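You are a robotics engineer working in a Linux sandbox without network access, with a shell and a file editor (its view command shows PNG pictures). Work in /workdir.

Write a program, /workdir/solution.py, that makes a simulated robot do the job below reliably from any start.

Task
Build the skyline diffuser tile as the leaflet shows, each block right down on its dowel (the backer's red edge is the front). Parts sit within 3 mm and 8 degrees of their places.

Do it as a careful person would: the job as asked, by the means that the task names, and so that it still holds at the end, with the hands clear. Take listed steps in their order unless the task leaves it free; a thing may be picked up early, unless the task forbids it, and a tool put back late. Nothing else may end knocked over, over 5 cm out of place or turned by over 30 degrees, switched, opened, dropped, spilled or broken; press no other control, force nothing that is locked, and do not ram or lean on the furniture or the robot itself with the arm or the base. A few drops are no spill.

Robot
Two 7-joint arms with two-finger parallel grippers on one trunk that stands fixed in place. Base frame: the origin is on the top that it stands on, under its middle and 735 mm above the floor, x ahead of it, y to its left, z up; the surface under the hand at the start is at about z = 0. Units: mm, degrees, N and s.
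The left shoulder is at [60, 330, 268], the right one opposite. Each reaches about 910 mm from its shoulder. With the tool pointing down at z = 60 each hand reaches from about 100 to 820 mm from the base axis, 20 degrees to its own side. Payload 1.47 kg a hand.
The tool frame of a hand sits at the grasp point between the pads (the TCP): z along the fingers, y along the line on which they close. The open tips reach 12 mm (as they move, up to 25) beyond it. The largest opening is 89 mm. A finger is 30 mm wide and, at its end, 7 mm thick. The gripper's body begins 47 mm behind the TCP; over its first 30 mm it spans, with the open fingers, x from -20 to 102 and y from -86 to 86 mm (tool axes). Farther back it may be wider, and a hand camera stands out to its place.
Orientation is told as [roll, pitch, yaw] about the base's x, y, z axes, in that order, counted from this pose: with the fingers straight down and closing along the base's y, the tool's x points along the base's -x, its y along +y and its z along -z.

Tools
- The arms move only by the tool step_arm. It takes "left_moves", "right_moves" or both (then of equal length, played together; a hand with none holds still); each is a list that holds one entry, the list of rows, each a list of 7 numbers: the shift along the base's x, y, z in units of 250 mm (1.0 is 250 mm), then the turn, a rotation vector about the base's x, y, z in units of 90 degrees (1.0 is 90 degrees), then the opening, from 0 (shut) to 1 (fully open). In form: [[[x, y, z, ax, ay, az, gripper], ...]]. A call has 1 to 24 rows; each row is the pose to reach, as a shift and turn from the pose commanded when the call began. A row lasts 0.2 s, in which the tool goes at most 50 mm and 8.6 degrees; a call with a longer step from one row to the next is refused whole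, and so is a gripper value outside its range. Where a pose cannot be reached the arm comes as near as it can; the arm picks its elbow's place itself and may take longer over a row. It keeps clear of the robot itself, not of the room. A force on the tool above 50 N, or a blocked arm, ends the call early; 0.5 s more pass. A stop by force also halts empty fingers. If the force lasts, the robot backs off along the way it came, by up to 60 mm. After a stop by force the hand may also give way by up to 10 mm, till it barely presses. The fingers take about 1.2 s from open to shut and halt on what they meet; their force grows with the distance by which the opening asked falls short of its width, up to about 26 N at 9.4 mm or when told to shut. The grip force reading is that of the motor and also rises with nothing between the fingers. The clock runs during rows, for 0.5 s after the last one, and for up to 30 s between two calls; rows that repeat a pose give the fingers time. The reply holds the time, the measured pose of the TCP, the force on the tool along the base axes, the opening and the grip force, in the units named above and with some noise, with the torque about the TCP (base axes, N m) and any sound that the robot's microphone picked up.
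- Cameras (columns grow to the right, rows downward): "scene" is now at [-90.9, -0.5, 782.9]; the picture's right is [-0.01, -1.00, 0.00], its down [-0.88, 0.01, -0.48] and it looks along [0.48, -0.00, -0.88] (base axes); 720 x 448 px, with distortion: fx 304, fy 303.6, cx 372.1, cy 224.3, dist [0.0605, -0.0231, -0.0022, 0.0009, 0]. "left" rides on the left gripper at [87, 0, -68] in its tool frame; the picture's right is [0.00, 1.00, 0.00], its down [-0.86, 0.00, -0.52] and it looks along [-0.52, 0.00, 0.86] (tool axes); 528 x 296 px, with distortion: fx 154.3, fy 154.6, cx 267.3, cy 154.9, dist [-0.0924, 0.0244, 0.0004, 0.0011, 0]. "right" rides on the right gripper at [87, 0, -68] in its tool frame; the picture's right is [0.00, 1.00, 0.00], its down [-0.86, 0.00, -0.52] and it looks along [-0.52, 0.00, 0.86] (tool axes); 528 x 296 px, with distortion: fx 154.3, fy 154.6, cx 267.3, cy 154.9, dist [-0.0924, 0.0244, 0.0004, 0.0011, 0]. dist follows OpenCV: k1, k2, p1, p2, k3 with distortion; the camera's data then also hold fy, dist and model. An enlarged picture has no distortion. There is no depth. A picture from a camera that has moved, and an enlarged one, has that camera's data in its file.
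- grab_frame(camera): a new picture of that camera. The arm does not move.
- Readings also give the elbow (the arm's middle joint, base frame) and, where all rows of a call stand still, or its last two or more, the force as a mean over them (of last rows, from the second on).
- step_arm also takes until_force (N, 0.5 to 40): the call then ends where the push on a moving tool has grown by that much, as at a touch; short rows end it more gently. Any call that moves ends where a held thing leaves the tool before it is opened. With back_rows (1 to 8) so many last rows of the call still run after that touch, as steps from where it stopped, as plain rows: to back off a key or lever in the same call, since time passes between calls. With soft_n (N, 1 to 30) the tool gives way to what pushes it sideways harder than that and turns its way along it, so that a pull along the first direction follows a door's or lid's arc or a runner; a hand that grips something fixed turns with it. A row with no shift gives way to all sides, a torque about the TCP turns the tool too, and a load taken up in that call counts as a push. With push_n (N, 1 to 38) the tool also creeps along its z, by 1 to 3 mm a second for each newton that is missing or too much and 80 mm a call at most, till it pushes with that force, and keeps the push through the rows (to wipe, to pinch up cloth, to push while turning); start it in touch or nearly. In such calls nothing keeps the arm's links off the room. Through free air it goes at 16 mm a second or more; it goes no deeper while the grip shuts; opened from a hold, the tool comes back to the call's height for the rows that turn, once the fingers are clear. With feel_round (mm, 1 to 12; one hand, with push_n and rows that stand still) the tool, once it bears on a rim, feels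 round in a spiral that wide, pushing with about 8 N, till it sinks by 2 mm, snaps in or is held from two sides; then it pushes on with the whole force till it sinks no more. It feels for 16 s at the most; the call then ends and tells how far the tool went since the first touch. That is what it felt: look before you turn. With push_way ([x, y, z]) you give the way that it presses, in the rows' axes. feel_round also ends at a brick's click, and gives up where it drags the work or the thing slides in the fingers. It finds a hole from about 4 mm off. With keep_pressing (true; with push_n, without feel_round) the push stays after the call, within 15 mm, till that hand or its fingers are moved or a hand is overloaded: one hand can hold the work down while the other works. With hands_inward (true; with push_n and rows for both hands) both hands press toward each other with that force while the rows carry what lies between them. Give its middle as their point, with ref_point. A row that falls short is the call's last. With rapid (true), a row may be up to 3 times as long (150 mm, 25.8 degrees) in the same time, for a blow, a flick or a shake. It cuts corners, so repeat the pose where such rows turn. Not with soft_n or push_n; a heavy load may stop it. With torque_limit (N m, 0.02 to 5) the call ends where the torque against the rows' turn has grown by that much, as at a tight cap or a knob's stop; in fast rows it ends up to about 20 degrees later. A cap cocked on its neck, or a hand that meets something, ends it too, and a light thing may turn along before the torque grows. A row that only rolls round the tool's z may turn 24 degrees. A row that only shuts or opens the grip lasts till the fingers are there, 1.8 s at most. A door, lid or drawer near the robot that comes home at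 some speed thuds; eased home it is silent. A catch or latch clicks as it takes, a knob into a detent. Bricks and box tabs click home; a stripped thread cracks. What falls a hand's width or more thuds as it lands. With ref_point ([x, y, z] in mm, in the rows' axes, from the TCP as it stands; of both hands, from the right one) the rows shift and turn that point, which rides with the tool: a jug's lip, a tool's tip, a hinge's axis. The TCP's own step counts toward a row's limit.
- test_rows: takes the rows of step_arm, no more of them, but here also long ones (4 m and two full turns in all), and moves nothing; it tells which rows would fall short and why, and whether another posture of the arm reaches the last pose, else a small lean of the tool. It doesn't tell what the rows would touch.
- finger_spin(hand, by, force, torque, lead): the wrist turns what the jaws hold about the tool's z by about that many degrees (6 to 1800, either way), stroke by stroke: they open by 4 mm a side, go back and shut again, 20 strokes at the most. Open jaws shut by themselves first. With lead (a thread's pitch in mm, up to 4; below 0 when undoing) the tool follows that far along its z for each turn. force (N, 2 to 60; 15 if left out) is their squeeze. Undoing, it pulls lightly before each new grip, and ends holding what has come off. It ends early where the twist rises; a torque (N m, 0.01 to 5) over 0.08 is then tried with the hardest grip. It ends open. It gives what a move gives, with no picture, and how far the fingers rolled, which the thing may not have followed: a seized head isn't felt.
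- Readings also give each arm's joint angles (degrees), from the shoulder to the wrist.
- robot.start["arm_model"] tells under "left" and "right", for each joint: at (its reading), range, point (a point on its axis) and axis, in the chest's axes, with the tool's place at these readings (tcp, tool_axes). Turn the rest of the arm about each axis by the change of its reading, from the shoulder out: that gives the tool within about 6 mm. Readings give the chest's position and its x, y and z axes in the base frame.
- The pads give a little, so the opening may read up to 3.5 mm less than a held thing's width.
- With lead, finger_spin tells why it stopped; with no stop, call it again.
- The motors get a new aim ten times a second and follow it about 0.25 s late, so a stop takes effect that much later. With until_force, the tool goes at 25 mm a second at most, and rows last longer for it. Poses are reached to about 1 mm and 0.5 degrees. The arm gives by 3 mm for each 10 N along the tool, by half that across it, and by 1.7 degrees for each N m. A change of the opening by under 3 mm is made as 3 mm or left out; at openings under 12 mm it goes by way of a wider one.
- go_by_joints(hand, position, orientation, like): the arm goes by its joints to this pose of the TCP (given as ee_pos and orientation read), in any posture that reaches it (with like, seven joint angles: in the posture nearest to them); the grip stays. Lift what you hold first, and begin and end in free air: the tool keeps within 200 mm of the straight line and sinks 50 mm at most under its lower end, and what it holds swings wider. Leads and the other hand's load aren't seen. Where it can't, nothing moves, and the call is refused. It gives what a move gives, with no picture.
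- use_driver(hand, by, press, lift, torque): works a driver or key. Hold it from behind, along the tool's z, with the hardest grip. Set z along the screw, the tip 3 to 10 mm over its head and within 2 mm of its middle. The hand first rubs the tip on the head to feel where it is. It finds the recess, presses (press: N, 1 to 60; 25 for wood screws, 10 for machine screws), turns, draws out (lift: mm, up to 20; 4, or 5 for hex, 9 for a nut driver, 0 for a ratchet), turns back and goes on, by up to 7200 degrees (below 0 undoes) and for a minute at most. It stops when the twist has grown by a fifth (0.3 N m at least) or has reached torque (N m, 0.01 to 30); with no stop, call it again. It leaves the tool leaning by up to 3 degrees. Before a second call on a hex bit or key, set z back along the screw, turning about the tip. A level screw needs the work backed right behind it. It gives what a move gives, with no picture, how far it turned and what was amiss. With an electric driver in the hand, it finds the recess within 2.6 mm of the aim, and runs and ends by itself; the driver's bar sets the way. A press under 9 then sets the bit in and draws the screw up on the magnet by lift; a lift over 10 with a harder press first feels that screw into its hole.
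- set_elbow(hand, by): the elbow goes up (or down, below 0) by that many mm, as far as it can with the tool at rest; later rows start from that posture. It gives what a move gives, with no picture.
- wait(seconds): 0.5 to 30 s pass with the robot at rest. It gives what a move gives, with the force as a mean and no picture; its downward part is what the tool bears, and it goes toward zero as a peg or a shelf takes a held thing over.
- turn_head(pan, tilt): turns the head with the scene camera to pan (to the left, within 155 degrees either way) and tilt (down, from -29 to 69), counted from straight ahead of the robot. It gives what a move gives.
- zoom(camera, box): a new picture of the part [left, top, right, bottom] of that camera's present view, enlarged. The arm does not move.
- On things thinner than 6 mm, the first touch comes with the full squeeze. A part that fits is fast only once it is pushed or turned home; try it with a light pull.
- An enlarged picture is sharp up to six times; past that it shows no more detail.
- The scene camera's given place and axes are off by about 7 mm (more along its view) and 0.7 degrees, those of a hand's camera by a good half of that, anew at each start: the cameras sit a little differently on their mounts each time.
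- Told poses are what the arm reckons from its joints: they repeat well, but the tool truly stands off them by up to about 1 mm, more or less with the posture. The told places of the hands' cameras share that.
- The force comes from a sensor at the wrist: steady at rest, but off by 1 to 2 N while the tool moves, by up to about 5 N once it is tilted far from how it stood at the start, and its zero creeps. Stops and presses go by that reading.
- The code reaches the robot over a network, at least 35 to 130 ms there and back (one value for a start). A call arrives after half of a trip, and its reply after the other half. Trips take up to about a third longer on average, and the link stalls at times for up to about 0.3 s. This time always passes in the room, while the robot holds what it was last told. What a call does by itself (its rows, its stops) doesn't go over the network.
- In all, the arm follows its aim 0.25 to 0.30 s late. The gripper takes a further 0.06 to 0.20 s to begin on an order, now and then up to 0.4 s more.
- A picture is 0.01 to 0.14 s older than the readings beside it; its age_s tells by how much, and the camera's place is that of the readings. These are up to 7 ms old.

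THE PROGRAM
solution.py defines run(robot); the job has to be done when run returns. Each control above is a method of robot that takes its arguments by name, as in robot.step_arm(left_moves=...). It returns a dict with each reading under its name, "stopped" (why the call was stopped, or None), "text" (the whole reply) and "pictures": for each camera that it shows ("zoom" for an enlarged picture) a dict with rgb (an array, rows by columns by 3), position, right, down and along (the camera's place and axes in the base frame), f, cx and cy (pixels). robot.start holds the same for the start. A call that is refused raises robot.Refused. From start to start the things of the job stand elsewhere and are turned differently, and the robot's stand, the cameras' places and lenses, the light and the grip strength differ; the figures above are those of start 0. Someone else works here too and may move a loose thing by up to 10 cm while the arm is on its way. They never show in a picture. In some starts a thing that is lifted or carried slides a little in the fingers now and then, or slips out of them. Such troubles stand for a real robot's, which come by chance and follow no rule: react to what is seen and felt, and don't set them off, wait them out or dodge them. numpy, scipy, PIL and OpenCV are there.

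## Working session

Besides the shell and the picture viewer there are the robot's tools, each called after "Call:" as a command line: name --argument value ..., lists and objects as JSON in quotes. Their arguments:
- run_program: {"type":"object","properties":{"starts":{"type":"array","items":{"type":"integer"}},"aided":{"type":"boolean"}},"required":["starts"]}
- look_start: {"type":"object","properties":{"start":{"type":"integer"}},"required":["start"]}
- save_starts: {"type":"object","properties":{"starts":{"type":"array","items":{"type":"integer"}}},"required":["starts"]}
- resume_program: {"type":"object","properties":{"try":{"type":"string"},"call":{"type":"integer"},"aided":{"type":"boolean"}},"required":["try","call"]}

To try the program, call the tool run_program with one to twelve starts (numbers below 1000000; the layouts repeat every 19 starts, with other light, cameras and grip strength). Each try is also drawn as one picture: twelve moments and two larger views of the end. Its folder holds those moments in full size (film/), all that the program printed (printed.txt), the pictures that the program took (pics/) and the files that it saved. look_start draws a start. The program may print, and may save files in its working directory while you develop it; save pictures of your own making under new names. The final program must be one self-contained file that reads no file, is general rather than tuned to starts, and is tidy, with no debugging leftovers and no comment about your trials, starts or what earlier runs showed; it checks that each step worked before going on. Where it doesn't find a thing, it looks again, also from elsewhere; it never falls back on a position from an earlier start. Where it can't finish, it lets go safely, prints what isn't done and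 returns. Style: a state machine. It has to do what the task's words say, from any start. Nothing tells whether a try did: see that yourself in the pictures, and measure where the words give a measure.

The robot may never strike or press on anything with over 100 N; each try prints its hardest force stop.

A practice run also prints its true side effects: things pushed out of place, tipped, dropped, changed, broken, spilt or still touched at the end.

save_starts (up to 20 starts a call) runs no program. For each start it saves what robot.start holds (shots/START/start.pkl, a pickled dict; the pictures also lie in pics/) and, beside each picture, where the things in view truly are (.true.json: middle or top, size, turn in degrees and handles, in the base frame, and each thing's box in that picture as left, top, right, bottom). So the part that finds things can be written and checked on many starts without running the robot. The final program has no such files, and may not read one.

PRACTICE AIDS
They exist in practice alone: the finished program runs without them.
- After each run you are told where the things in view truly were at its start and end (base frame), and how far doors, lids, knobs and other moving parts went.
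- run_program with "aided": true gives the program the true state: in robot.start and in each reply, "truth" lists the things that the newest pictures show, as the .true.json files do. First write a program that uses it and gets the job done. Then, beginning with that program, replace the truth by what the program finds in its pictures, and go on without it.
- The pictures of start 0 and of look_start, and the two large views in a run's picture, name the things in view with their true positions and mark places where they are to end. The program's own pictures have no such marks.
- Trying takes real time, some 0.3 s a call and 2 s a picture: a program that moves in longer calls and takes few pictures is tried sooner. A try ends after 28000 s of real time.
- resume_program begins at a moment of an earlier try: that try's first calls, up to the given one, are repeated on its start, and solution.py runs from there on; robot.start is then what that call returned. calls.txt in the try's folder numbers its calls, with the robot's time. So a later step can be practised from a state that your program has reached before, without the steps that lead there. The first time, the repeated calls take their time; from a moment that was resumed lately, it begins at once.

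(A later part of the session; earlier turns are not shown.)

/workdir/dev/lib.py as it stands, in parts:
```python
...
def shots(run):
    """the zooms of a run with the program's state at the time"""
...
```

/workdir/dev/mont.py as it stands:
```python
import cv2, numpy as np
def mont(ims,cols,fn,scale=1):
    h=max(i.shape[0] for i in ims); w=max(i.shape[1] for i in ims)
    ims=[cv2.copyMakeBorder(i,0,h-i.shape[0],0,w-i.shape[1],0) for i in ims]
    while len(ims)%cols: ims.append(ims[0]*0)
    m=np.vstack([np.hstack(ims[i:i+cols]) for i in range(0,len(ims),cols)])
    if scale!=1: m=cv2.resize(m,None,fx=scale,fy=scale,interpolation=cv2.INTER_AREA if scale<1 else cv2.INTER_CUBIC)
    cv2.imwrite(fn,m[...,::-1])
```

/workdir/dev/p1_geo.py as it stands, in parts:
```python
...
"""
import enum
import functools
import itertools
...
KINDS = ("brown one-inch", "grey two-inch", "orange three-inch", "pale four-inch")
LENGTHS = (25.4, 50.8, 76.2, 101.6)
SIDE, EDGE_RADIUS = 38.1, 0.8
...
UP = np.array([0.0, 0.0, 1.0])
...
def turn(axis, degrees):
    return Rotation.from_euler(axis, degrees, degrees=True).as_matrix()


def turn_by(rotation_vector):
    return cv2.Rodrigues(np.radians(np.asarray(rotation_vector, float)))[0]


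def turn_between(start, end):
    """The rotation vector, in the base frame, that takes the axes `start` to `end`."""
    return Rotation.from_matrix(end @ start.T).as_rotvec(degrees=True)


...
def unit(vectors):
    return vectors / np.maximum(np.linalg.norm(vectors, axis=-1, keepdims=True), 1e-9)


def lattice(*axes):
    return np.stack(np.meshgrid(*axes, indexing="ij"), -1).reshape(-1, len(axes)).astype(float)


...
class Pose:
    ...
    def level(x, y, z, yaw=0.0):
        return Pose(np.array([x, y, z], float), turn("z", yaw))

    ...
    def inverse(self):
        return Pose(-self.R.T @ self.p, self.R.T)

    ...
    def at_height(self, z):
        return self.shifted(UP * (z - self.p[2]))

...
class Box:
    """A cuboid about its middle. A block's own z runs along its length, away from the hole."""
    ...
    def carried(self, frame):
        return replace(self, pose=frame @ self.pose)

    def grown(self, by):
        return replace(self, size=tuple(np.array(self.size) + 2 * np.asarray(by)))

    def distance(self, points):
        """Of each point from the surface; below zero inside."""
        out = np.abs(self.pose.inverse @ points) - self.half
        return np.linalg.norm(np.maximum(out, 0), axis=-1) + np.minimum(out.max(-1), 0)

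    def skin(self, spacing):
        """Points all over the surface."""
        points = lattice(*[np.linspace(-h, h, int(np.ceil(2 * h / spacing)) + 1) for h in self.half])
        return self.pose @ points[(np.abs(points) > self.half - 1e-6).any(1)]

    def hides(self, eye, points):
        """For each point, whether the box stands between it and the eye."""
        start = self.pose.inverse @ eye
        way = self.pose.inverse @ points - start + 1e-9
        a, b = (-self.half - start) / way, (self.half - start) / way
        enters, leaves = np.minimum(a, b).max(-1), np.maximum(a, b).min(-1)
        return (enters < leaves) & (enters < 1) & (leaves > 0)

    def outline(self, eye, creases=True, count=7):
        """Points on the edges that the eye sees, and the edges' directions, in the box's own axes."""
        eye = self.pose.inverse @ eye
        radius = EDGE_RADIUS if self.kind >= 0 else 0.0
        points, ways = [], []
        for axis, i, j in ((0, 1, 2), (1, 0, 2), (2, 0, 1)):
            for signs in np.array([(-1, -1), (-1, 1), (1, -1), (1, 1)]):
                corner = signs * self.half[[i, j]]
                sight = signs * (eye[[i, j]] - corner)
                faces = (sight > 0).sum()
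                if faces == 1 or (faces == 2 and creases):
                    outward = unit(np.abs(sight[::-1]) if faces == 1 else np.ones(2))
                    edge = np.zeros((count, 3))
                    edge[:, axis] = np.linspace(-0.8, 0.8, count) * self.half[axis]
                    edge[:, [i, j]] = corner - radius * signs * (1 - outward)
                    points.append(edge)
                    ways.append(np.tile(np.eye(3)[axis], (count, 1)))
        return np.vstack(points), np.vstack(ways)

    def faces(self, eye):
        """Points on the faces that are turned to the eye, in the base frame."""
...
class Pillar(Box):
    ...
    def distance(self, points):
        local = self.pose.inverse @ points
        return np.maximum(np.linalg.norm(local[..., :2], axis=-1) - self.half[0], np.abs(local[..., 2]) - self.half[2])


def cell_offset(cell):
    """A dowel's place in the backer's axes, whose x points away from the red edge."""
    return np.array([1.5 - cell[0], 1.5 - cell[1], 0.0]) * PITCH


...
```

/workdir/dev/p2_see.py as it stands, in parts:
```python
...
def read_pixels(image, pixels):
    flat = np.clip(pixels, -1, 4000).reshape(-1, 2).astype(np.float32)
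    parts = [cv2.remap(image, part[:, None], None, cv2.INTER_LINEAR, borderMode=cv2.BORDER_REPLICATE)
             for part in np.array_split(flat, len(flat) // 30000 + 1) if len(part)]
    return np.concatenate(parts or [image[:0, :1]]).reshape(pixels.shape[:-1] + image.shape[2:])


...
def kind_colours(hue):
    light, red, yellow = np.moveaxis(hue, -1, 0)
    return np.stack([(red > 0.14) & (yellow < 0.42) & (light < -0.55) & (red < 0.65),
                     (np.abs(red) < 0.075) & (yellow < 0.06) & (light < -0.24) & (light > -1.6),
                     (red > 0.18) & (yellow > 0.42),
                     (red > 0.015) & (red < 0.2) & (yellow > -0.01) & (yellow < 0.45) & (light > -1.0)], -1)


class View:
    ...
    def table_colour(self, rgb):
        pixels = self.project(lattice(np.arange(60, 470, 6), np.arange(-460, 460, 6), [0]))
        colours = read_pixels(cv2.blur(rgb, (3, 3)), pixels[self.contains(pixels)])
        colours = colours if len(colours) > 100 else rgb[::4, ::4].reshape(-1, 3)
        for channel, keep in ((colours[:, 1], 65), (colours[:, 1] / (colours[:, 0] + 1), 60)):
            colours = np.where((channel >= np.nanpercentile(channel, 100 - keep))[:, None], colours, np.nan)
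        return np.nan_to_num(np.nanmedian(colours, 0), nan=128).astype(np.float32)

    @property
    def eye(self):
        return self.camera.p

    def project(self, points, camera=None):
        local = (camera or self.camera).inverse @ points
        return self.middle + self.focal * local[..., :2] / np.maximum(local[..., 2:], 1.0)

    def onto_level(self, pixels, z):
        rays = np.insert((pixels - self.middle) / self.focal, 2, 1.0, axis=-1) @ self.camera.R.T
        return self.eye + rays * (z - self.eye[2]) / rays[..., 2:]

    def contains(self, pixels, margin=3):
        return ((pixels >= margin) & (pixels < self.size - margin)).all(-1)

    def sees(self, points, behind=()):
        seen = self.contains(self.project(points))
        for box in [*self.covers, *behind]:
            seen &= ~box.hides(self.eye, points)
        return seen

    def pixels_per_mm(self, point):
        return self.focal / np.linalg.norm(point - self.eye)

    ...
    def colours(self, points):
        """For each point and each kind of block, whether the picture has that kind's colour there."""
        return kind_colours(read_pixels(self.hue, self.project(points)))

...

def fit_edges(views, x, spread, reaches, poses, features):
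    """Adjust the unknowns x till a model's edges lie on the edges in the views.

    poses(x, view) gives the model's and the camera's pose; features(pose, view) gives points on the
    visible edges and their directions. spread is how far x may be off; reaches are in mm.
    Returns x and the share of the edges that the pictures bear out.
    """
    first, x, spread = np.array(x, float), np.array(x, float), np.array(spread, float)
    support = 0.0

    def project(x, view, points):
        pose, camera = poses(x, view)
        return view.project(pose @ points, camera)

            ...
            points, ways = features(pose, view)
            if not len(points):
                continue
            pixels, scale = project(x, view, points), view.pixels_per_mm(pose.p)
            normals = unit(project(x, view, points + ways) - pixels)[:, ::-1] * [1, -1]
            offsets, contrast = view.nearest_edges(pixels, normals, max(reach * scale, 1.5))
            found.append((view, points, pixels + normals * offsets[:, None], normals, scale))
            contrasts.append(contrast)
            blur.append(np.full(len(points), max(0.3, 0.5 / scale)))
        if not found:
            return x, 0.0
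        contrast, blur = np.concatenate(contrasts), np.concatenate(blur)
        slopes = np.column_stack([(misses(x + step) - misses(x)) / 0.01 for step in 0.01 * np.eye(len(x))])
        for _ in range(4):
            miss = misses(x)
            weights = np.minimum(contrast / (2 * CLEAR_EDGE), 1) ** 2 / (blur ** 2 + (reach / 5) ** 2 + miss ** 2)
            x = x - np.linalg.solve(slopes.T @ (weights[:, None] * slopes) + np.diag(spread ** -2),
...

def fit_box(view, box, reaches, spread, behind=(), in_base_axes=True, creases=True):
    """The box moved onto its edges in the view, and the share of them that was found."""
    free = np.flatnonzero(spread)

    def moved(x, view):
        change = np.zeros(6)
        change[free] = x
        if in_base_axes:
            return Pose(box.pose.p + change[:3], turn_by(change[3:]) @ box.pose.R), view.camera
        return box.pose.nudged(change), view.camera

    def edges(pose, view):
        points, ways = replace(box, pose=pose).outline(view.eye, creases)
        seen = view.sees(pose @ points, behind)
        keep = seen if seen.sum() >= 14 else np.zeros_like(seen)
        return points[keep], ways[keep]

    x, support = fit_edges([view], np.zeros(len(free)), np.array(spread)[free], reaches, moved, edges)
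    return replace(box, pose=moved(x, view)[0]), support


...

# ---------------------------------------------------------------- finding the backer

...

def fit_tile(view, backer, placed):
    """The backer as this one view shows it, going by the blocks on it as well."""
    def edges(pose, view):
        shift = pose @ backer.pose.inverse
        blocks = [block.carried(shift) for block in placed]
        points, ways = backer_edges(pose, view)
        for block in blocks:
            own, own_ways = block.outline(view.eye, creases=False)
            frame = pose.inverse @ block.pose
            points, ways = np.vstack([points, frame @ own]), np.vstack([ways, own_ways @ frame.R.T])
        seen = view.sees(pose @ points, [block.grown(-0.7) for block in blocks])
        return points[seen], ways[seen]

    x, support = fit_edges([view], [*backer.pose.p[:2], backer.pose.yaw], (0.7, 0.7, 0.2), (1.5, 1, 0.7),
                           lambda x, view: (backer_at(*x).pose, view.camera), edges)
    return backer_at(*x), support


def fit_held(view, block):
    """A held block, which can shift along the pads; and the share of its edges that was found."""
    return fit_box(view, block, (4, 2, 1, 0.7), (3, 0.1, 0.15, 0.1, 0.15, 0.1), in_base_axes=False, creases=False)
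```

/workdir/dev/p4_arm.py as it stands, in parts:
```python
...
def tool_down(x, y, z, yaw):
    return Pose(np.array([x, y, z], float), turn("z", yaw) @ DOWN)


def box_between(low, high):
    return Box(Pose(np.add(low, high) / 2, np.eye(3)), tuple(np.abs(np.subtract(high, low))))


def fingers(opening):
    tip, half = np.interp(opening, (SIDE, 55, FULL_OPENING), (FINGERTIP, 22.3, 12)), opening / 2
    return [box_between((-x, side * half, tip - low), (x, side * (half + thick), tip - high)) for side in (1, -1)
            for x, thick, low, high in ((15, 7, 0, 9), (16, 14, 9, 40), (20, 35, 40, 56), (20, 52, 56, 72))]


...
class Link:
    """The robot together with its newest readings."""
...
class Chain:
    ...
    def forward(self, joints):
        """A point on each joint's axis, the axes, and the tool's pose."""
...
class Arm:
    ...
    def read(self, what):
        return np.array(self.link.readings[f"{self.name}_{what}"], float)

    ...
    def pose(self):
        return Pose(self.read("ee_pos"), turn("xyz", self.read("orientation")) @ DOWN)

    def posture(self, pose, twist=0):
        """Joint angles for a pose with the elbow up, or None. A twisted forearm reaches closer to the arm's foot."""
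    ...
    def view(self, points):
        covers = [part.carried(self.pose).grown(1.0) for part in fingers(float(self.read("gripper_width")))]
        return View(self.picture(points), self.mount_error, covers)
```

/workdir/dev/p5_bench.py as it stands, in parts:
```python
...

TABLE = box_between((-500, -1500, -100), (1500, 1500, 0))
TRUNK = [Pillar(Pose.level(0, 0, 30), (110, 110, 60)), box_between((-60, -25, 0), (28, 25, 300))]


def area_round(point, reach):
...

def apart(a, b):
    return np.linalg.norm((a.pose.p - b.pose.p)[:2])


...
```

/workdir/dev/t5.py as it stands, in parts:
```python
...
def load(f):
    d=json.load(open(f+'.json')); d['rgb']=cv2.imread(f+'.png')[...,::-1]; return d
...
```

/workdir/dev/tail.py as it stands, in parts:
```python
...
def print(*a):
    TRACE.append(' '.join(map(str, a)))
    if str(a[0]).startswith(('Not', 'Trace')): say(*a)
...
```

```bash
cd /workdir/dev && cat > u6.py <<'E'
from lib import *
R={k:[] for k in 'ABCD'}
for run in ('011_start7','012_start7','013_start38','013_start40','013_start51','013_start67'):
    S=shots(run); last=None
    for s in S:
        if s.state!='aim' or last=='aim': last=s.state; continue
        last=s.state; v=s.view(); b=s.held.carried(s.tool); out=''
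        for name,sp,cr in (('A',(3,.1,.15,.1,.15,.1),False),('B',(3,.1,4,.1,.15,.1),False),('C',(3,.1,4,.1,.15,.1),True),('D',(3,.1,4,.1,3,.1),True)):
            f,su=fit_box(v,b,(5,3,2,1,.7),sp,in_base_axes=False,creases=cr); d=b.pose.inverse@f.pose
            r=[d.p[0],d.p[2],turn_between(np.eye(3),d.R)[1],su]; R[name].append(r); out+=f' | {r[0]:4.1f} {r[1]:4.1f} {r[2]:4.1f} {su:.2f}'
        if abs(R['B'][-1][1])>1.0 or R['A'][-1][3]<.7 or abs(R['D'][-1][2])>1.5: print(run,s.call,b.kind,out)
for k in R: a=np.array(R[k]); print(k,len(a),np.median(a,0),np.median(np.abs(a-np.median(a,0)),0)*1.5)
E
python3 u6.py
```

```text
011_start7 81 0  |  0.3  0.1 -0.0 0.93 | -0.6  1.1  0.0 1.00 | -0.8  1.1 -0.1 0.97 | -0.5  0.8 -0.9 1.00
011_start7 113 1  | -0.5  0.1  0.0 0.71 | -1.4  1.3 -0.0 0.93 | -1.3  1.3  0.1 0.89 | -1.3  1.2  0.5 0.89
012_start7 105 1  | -0.4  0.2 -0.0 1.00 | -1.1  1.3 -0.0 1.00 | -1.0  1.4  0.2 1.00 | -0.9  1.2  0.8 1.00
012_start7 122 1  |  0.2  0.1  0.0 0.89 | -0.4  1.0 -0.0 0.96 | -0.5  1.0 -0.1 0.94 | -0.6  1.1 -0.7 0.94
012_start7 138 1  |  0.1  0.2  0.0 0.96 | -0.5  1.1 -0.0 1.00 | -0.5  1.1 -0.0 0.94 | -0.6  1.1 -0.3 0.97
012_start7 224 2  | -1.0  0.1  0.0 0.68 | -1.9  1.4 -0.0 1.00 | -1.9  1.4 -0.0 1.00 | -1.9  1.4 -0.1 1.00
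012_start7 276 3  | -0.2  0.2  0.1 0.71 | -0.9  1.4 -0.0 0.96 | -1.0  1.5 -0.1 0.94 | -1.0  1.6 -0.1 0.91
012_start7 294 3  | -0.0  0.2  0.1 0.93 | -0.6  1.1 -0.0 1.00 | -0.6  1.1 -0.0 0.97 | -0.6  1.1 -0.1 0.97
013_start38 56 0  |  0.7  0.1 -0.0 0.68 | -0.7  1.3  0.0 0.57 | -0.5  1.2  0.0 0.66 | -0.8  1.5  0.4 0.71
013_start38 73 0  | -0.3  0.1 -0.0 0.54 | -1.0  0.9  0.0 0.75 | -0.8  0.8  0.1 0.71 | -1.3  1.3  0.8 0.86
013_start38 92 1  | -1.8 -0.0  0.0 0.50 | -1.8  3.0 -0.0 0.54 | -1.8  3.0 -0.0 0.43 | -1.8  2.8 -0.7 0.43
013_start40 55 0  | -0.6  0.1 -0.0 0.93 | -1.5  1.2 -0.0 1.00 | -1.4  1.2  0.1 1.00 | -1.6  1.4  0.7 1.00
013_start40 122 1  | -0.1  0.2 -0.0 1.00 | -0.7  1.0 -0.0 1.00 | -0.6  1.1  0.2 1.00 | -0.5  1.0  0.7 1.00
013_start40 174 1  | -3.4 -0.0  0.0 0.68 | -1.5 -3.7 -0.0 1.00 | -1.6 -3.7 -0.1 1.00 | -1.1 -3.9  1.5 1.00
013_start40 337 2  | -0.6  0.2  0.1 1.00 | -1.2  1.0  0.0 1.00 | -1.0  1.0  0.3 1.00 | -0.8  0.7  0.6 1.00
013_start51 120 1  |  0.3  0.1  0.0 0.75 | -0.8  1.6  0.0 0.86 | -0.7  1.6  0.1 0.91 | -0.7  1.6  0.2 0.97
013_start51 171 1  |  0.7  0.2  0.0 0.62 | -0.5  0.6 -0.0 0.79 | -0.5  0.6 -0.0 0.79 | -0.6  0.8 -0.8 0.79
013_start51 209 2  | -0.2  0.2  0.1 0.89 | -1.0  1.0 -0.0 0.89 | -0.8  0.9  0.1 0.91 | -0.7  0.9  0.3 0.91
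013_start51 226 2  | -0.5  0.2  0.1 1.00 | -1.1  1.1 -0.0 1.00 | -0.9  1.1  0.2 1.00 | -0.8  0.9  0.4 1.00
013_start51 300 3  | -1.2  0.2  0.1 0.75 | -1.9  1.3 -0.0 1.00 | -1.6  1.2  0.2 1.00 | -1.5  1.0  0.4 1.00
013_start67 127 0  |  0.7  0.0 -0.0 0.64 | -0.5  1.9 -0.0 0.89 | -0.5  1.8 -0.0 0.74 | -0.2  1.4 -2.4 0.83
A 58 [-0.32  0.15  0.    0.96] [0.56 0.06 0.05 0.05]
B 58 [-0.96  0.86 -0.    1.  ] [0.53 0.31 0.01 0.  ]
C 58 [-0.81  0.83  0.1   0.97] [0.46 0.33 0.12 0.04]
D 58 [-0.79  0.85  0.44  1.  ] [0.42 0.38 0.47 0.  ]
```

```bash
cd /workdir/dev && mkdir -p bak && cp p*_*.py tail.py bak/ && python3 - <<'E'
s=open('p1_geo.py').read()
s=s.replace('''    @property
    def upright(self):
        return self.pose.R[2, 2] > 0.98

    def carried(self, frame):
        return replace(self, pose=frame @ self.pose)
''','''    @property
    def upright(self):
        return self.pose.R[2, 2] > 0.99

    def carried(self, frame):
        return replace(self, pose=frame @ self.pose)

    def nudged(self, *change):
        return replace(self, pose=self.pose.nudged(change))
''')
a=s.index('    def hides'); b=s.index('    def outline')
s=s[:a]+'''    def entry(self, eye, points):
        """Where the line from the eye to each point enters the box, as a part of its length; else infinity."""
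        start = self.pose.inverse @ eye
        way = self.pose.inverse @ points - start + 1e-9
        a, b = (-self.half - start) / way, (self.half - start) / way
        enters, leaves = np.minimum(a, b).max(-1), np.maximum(a, b).min(-1)
        return np.where((enters < leaves) & (leaves > 0), enters, np.inf)

    def hides(self, eye, points):
        return self.entry(eye, points) < 1

'''+s[b:]
s=s.replace('''def cell_offset(cell):''','''def box_between(low, high, kind=-1):
    return Box(Pose(np.add(low, high) / 2, np.eye(3)), tuple(np.abs(np.subtract(high, low))), kind)


def apart(a, b):
    """The level distance between the middles of two boxes."""
    return np.linalg.norm((a.pose.p - b.pose.p)[:2])


def overlap(a, b):
    return apart(a, b) < 110 and a.distance(b.grown(-4).skin(15)).min() < 0


def area_round(point, reach):
    """An area of the table, as (least x, most x, least y, most y)."""
    return point[0] - reach, point[0] + reach, point[1] - reach, point[1] + reach


def area_corners(area, height):
    return lattice(area[:2], area[2:], (0, height))


def inside(area, box):
    return area[0] < box.pose.p[0] < area[1] and area[2] < box.pose.p[1] < area[3]


def cell_offset(cell):''')
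s=s.replace('''LENGTHS = (''','''BROWN, GREY, ORANGE, PALE = range(4)
LENGTHS = (''').replace('import enum\n','import enum\n')
open('p1_geo.py','w').write(s)

s=open('p2_see.py').read()
s=s.replace('''    def onto_level(self, pixels, z):
        rays = np.insert((pixels - self.middle) / self.focal, 2, 1.0, axis=-1) @ self.camera.R.T
''','''    def rays(self, pixels):
        return unit(np.insert((pixels - self.middle) / self.focal, 2, 1.0, axis=-1)) @ self.camera.R.T

    def onto_level(self, pixels, z):
        rays = self.rays(pixels)
''')
s=s.replace('def fit_edges(views, x, spread, reaches, poses, features):','def fit_edges(views, x, spread, reaches, poses, features, slack=0.3):')
s=s.replace("spread is how far x may be off; reaches are in mm.","spread is how far x may be off; reaches and slack are in mm.").replace('max(0.3, 0.5 / scale)','max(slack, 0.5 / scale)')
a=s.index('def fit_box'); b=s.index('# ---------------------------------------------------------------- finding the backer')
s=s[:a]+'''def fit_box(views, box, reaches, spread, behind=(), in_base_axes=True, creases=True):
    """The box moved onto its edges in the views, and the share of them that was found."""
    free = np.flatnonzero(spread)

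    def moved(x):
        change = np.zeros(6)
        change[free] = x
        if in_base_axes:
            return Pose(box.pose.p + change[:3], turn_by(change[3:]) @ box.pose.R)
        return box.pose.nudged(change)

    def edges(pose, view):
        points, ways = replace(box, pose=pose).outline(view.eye, creases)
        seen = view.sees(pose @ points, behind)
        keep = seen if seen.sum() >= 14 else np.zeros_like(seen)
        return points[keep], ways[keep]

    x, support = fit_edges(views, np.zeros(len(free)), np.array(spread)[free], reaches,
                           lambda x, view: (moved(x), view.camera), edges, slack=0.3 if len(views) == 1 else 0.7)
    return replace(box, pose=moved(x)), support


def share_shown(views, block, behind):
    """The most of the block's faces that one of the views has in sight."""
    return max(view.sees(block.faces(view.eye), behind).mean() for view in views)


def colour_share(views, block, behind=()):
    """How much of what is in sight of the block has its colour."""
    points = [block.faces(view.eye) for view in views]
    right = np.concatenate([view.colours(spots)[view.sees(spots, behind), block.kind]
                            for view, spots in zip(views, points)])
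    return right.mean() if len(right) >= 5 else 0.0


# ---------------------------------------------------------------- finding standing blocks

LEVEL = (10, 10, 0, 0, 0, 15)  # how far a block may be off that keeps its height and its tilt


def standing_guesses(view, kind, spots, count):
    """Blocks at the spots where a patch of this kind's colour has the edges of its upper face."""
    spots = spots + UP * LENGTHS[kind]
    spots = spots[view.sees(spots)]
    spots = spots[view.colours(spots)[:, kind]]
    ring = 9 * lattice((-1, 0, 1), (-1, 0, 1), [0])
    spots = spots[view.colours(spots[:, None] + ring)[..., kind].mean(1) > 0.6]
    if not len(spots):
        return []
    outward = np.array([(1, 0, 0), (-1, 0, 0), (0, 1, 0), (0, -1, 0)])[:, None]
    rim = (outward + outward[..., [1, 0, 2]] * np.linspace(-0.7, 0.7, 5)[:, None]) * SIDE / 2
    tone = cv2.GaussianBlur(view.tone, (0, 0), max(1.0, view.pixels_per_mm(spots.mean(0))))
    yaws = np.arange(0, 90, 7.5)
    scores = []
    for yaw in yaws:
        rims = [spots[:, None, None] + (rim + step * outward) @ turn("z", yaw).T for step in (-2.5, 2.5)]
        inner, outer = read_pixels(tone, view.project(np.array(rims)))
        scores.append(np.log(np.minimum(np.linalg.norm(inner - outer, axis=-1), 0.3) + 0.02).mean((1, 2)))
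    best, scores = np.argmax(scores, 0), np.max(scores, 0)
    guesses = []
    while len(guesses) < count and scores.max() > np.log(0.05):
        n = scores.argmax()
        guesses.append(Box.block(kind, Pose.level(*spots[n, :2], LENGTHS[kind] / 2, yaws[best[n]])))
        scores[np.linalg.norm(spots - spots[n], axis=1) < 11] = -np.inf
    return guesses


def rate_block(views, block, behind, reaches=(4, 2, 1), spread=LEVEL):
    """The block fitted to the views, and how well edges and colour bear it out."""
    block, support = fit_box(views, block, reaches, spread, behind)
    colour, shown = colour_share(views, block, behind), share_shown(views, block, behind)
    return block, support * min(1.0, colour + 0.2) * min(1.0, shown + 0.55)


def find_blocks(views, area, fixed, known):
    """The known blocks that are still there and others that stand in the area, each with its rating."""
    spots = lattice(np.arange(*area[:2], 3), np.arange(*area[2:], 3), [0])
    for box in fixed:
        spots = spots[box.distance(spots + UP * 5) > 12]
    guesses = list(known)
    for view, kind in itertools.product(views, range(4)):
        guesses += [guess for guess in standing_guesses(view, kind, spots, 8 + len(spots) // 1500)
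                    if not any(guess.kind == other.kind and apart(guess, other) < 2 for other in guesses[len(known):])]
    left = [rate_block(views, guess, fixed) for guess in guesses]
    found, behind = [], list(fixed)
    while left:
        block, score = left.pop(int(np.argmax([score for _, score in left])))
        if score < 0.55:
            break
        found.append((block, score))
        behind.append(block.grown(1.0))
        left = [rate_block(views, guess, behind, (3, 1.5, 1))
                if any(block.hides(view.eye, guess.skin(20)).any() for view in views) else (guess, score)
                for guess, score in left if score > 0.15 and not overlap(block, guess)]
    return found


# ---------------------------------------------------------------- finding a fallen block

class Traces:
    """Where a view has one kind's colour: +1 if nothing known accounts for it, -1 where it has not."""

    def __init__(self, view, kind, known):
        self.view = view
        hue = view.hue[::2, ::2]
        ahead = view.eye + view.rays(2.0 * np.moveaxis(np.indices(hue.shape[:2]), 0, -1)[..., ::-1])
        boxes = [TABLE, *view.covers, *known]
        ranges = np.array([box.entry(view.eye, ahead) for box in boxes])
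        alike = np.array([box.kind == kind or (box.kind < 0 and box is not TABLE) for box in boxes])[ranges.argmin(0)]
        signs = np.where(kind_colours(hue)[..., kind], np.where(alike, 0.25, 1.0), -1.0)
        self.signs = cv2.GaussianBlur(signs.astype(np.float32), (0, 0), 1.0)
        self.ranges = np.minimum(ranges.min(0), 5000).astype(np.float32)

    def at(self, points):
        """The sign at each point; zero where it is out of sight."""
        pixels = self.view.project(points)
        in_front = np.linalg.norm(points - self.view.eye, axis=-1) < read_pixels(self.ranges, pixels / 2) + 2
        return read_pixels(self.signs, pixels / 2) * (in_front & self.view.contains(pixels))


def outline_scores(traces, kind, places, turns):
    """For blocks at these places and turns, the mean area that they cover of the traces."""
    half = np.array([SIDE, SIDE, LENGTHS[kind]]) / 2
    normals = np.vstack([np.eye(3), -np.eye(3)])
    spots = lattice(*[(-0.75, -0.25, 0.25, 0.75)] * 2)
    spots = np.array([np.insert(spots, n % 3, normals[n].sum(), axis=1) for n in range(6)]) * half
    points = places[:, None, None] + np.einsum("nij,fsj->nfsi", turns, spots)
    areas = np.tile(4 * half.prod() / half, 2)
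    scores = 0.0
    for trace in traces:
        facing = np.einsum("nij,fj,ni->nf", turns, normals, unit(trace.view.eye - places))
        scores += (np.maximum(facing, 0) * areas * trace.at(points).mean(-1)).sum(1) / len(traces)
    return scores - 100 * np.maximum(np.abs(turns[:, 2]) @ half - places[:, 2], 0)


def fallen_guesses(views, kind, known, area):
    """Blocks in any pose that cover the unexplained colour best, found by trial and improvement."""
    traces = [Traces(view, kind, known) for view in views]
    spots = lattice(np.arange(*area[:2], 8), np.arange(*area[2:], 8), np.arange(15, 150, 10))
    merit = sum(trace.at(spots + offset) for trace in traces for offset in 7 * np.vstack([np.eye(3), -np.eye(3)]))
    random = np.random.default_rng(0)
    places = np.repeat(spots[np.argsort(-merit)[:150]], 2, axis=0)
    turns = Rotation.random(len(places), random_state=0).as_matrix()
    for size in np.geomspace(10, 1, 14):
        count, steps = len(places), random.normal(size=(len(places), 16, 6)) * size * np.linspace(0, 1, 16)[:, None]
        places = (places[:, None] + steps[..., :3]).reshape(-1, 3)
        turns = Rotation.from_rotvec(3 * steps[..., 3:].reshape(-1, 3), degrees=True).as_matrix() @ turns.repeat(16, 0)
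        scores = outline_scores(traces, kind, places, turns)
        best = 16 * np.arange(count) + scores.reshape(count, 16).argmax(1)
        best = best[np.argsort(-scores[best])][:max(40, int(0.8 * count))]
        places, turns, scores = places[best], turns[best], scores[best]
    guesses = []
    for place, axes in zip(places[scores > 100], turns):
        guess = Box.block(kind, Pose(place, axes))
        if all(np.abs(other.distance(guess.corners)).max() > 4 for other in guesses):
            guesses.append(guess)
    return guesses[:12]


def laid_flat(block):
    """The block exactly flat on the table, if it nearly is."""
    axis = np.abs(block.pose.R[2]).argmax()
    normal = block.pose.R[:, axis] * np.sign(block.pose.R[2, axis])
    if normal[2] < 0.995 or block.pose.p[2] > block.half[axis] + 3:
        return block
    flat = Rotation.align_vectors([UP], [normal])[0].as_matrix() @ block.pose.R
    return replace(block, pose=Pose(block.pose.p, flat).at_height(block.half[axis]))


def find_fallen(views, kind, known, area):
    """A block of this kind besides the known things, however it lies; or None."""
    fits = [rate_block(views, guess, known, (6, 4, 3, 2, 1.5), (8, 8, 8, 20, 20, 20))
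            for guess in fallen_guesses(views, kind, known, area)]
    fits = [(score, block) for block, score in fits
            if score > 0.55 and block.bottom > -4 and not any(overlap(box, block) for box in known)]
    return laid_flat(max(fits, key=lambda fit: fit[0])[1]) if fits else None


def right_way_round(view, block, behind):
    """The block with its own z pointing away from the hole; None unless the view shows an end face well."""
    end = np.sign((block.pose.inverse @ view.eye)[2])
    middle = block.pose @ (UP * end * block.half[2])
    circle = np.array([turn("z", angle)[:, 0] for angle in range(0, 360, 30)]) @ block.pose.R.T
    rings = middle + np.array([1.5, 3, 8, 10])[:, None, None] * circle
    if end * block.pose.R[:, 2] @ unit(view.eye - middle) < 0.35 or not view.sees(rings[:3], behind).all():
        return None
    light = read_pixels(view.hue[..., 0], view.project(rings))
    has_hole = np.median(light[2:]) - np.percentile(light[:2], 20) > 0.25
    return block.nudged(0, 0, 0, 0, 180, 0) if has_hole == (end > 0) else block


'''+s[b:]
a=s.index('def fit_held')
s=s[:a]+'''def fit_held(view, block):
    """A held block where the view shows it between the pads, also if it has slid or swung in them."""
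    def fit(start, slide, swing):
        spread = (3, 0.1, slide, 0.1, swing, 0.1)
        return fit_box([view], start, (4, 2, 1, 0.7), spread, in_base_axes=False, creases=False)

    best, support = fit(block, 0.15, 0.15)
    for swings, freedom in (((0,), 0.15), ((0, 6, -6, 14, -14), 4)):
        starts = [block.nudged(0, 0, -slide, 0, swing, 0) for slide in (0, 5, 10, 15) for swing in swings]
        other, share = max((fit(start, 4, freedom) for start in starts), key=lambda fit: fit[1])
        if share > support + 0.12 and np.linalg.norm(other.corners - best.corners, axis=1).max() > 2.5:
            best, support = other, share
    return best
'''
s=s.replace('\n\n\n\n\ndef fit_tile','\n\n\ndef fit_tile')
open('p2_see.py','w').write(s)
s=open('p1_geo.py').read()
s=s.replace('''def apart(a, b):''','''TABLE = box_between((-500, -1500, -100), (1500, 1500, 0))


def apart(a, b):''')
open('p1_geo.py','w').write(s)
s=open('p4_arm.py').read()
a=s.index('def box_between'); b=s.index('def fingers')
s=s[:a]+s[b:]
open('p4_arm.py','w').write('\n'+s if not s.startswith('\n') else s)
E
cat > u7.py <<'E'
from lib import *
class R: start=pickle.load(open('../shots/0/start.pkl','rb'))
link=Link(R); arms=[Arm(link,'left'),Arm(link,'right')]
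for a in arms:
    for x,z in ((270,560),(300,600),(330,520),(240,620)):
        p=tool_down(a.shoulder[0]+x,a.shoulder[1],z,45*a.side); j=a.posture(p); print(a.name,x,z,j,j is not None and a.chain.forward(j)[0][[3,4]].round().tolist())
a=arms[1]
for r in (80,110,140,170,200):
    print(r,[a.posture(tool_down(60+r,-330,300,y)) is not None for y in (0,90,180,270)], a.posture(tool_down(60+r,-330,300,-45)))
E
python3 u7.py
```

```text
left 270 560 [  -0.04  -21.08    0.     79.3     0.    121.77 -135.02] [[4.0, 330.0, 561.0], [254.0, 330.0, 807.0]]
left 300 600 [  -0.03   -7.77    0.     57.52   -0.    130.24 -135.01] [[72.0, 330.0, 566.0], [284.0, 330.0, 846.0]]
left 330 520 [  -0.04  -16.51    0.     84.04    0.    112.46 -135.01] [[27.0, 330.0, 564.0], [314.0, 330.0, 767.0]]
left 240 620 [  -0.04  -13.32    0.     56.97   -0.    136.34 -135.02] [[44.0, 330.0, 565.0], [224.0, 330.0, 867.0]]
right 270 560 [   0.01  -21.06    0.     79.26    0.01  121.8  -135.01] [[4.0, -330.0, 561.0], [254.0, -330.0, 807.0]]
right 300 600 [   0.01   -7.74    0.     57.46    0.01  130.28 -135.01] [[72.0, -330.0, 566.0], [284.0, -330.0, 846.0]]
right 330 520 [   0.01  -16.49    0.     84.01    0.    112.49 -135.01] [[27.0, -330.0, 564.0], [314.0, -330.0, 767.0]]
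right 240 620 [   0.01  -13.28    0.     56.91    0.01  136.37 -135.01] [[44.0, -330.0, 565.0], [224.0, -330.0, 867.0]]
80 [False, True, True, True] [   0.01  -84.15    0.    152.99    0.    111.16 -135.01]
110 [False, True, True, True] [   0.02  -77.83    0.    152.48    0.    105.36 -135.01]
140 [False, True, True, True] [   0.02  -71.18    0.    151.49    0.     99.69 -135.01]
170 [False, True, True, True] [   0.02  -64.14    0.    149.83    0.     94.32 -135.01]
200 [False, True, True, True] [   0.02  -57.36    0.    147.58    0.     89.78 -135.01]
```

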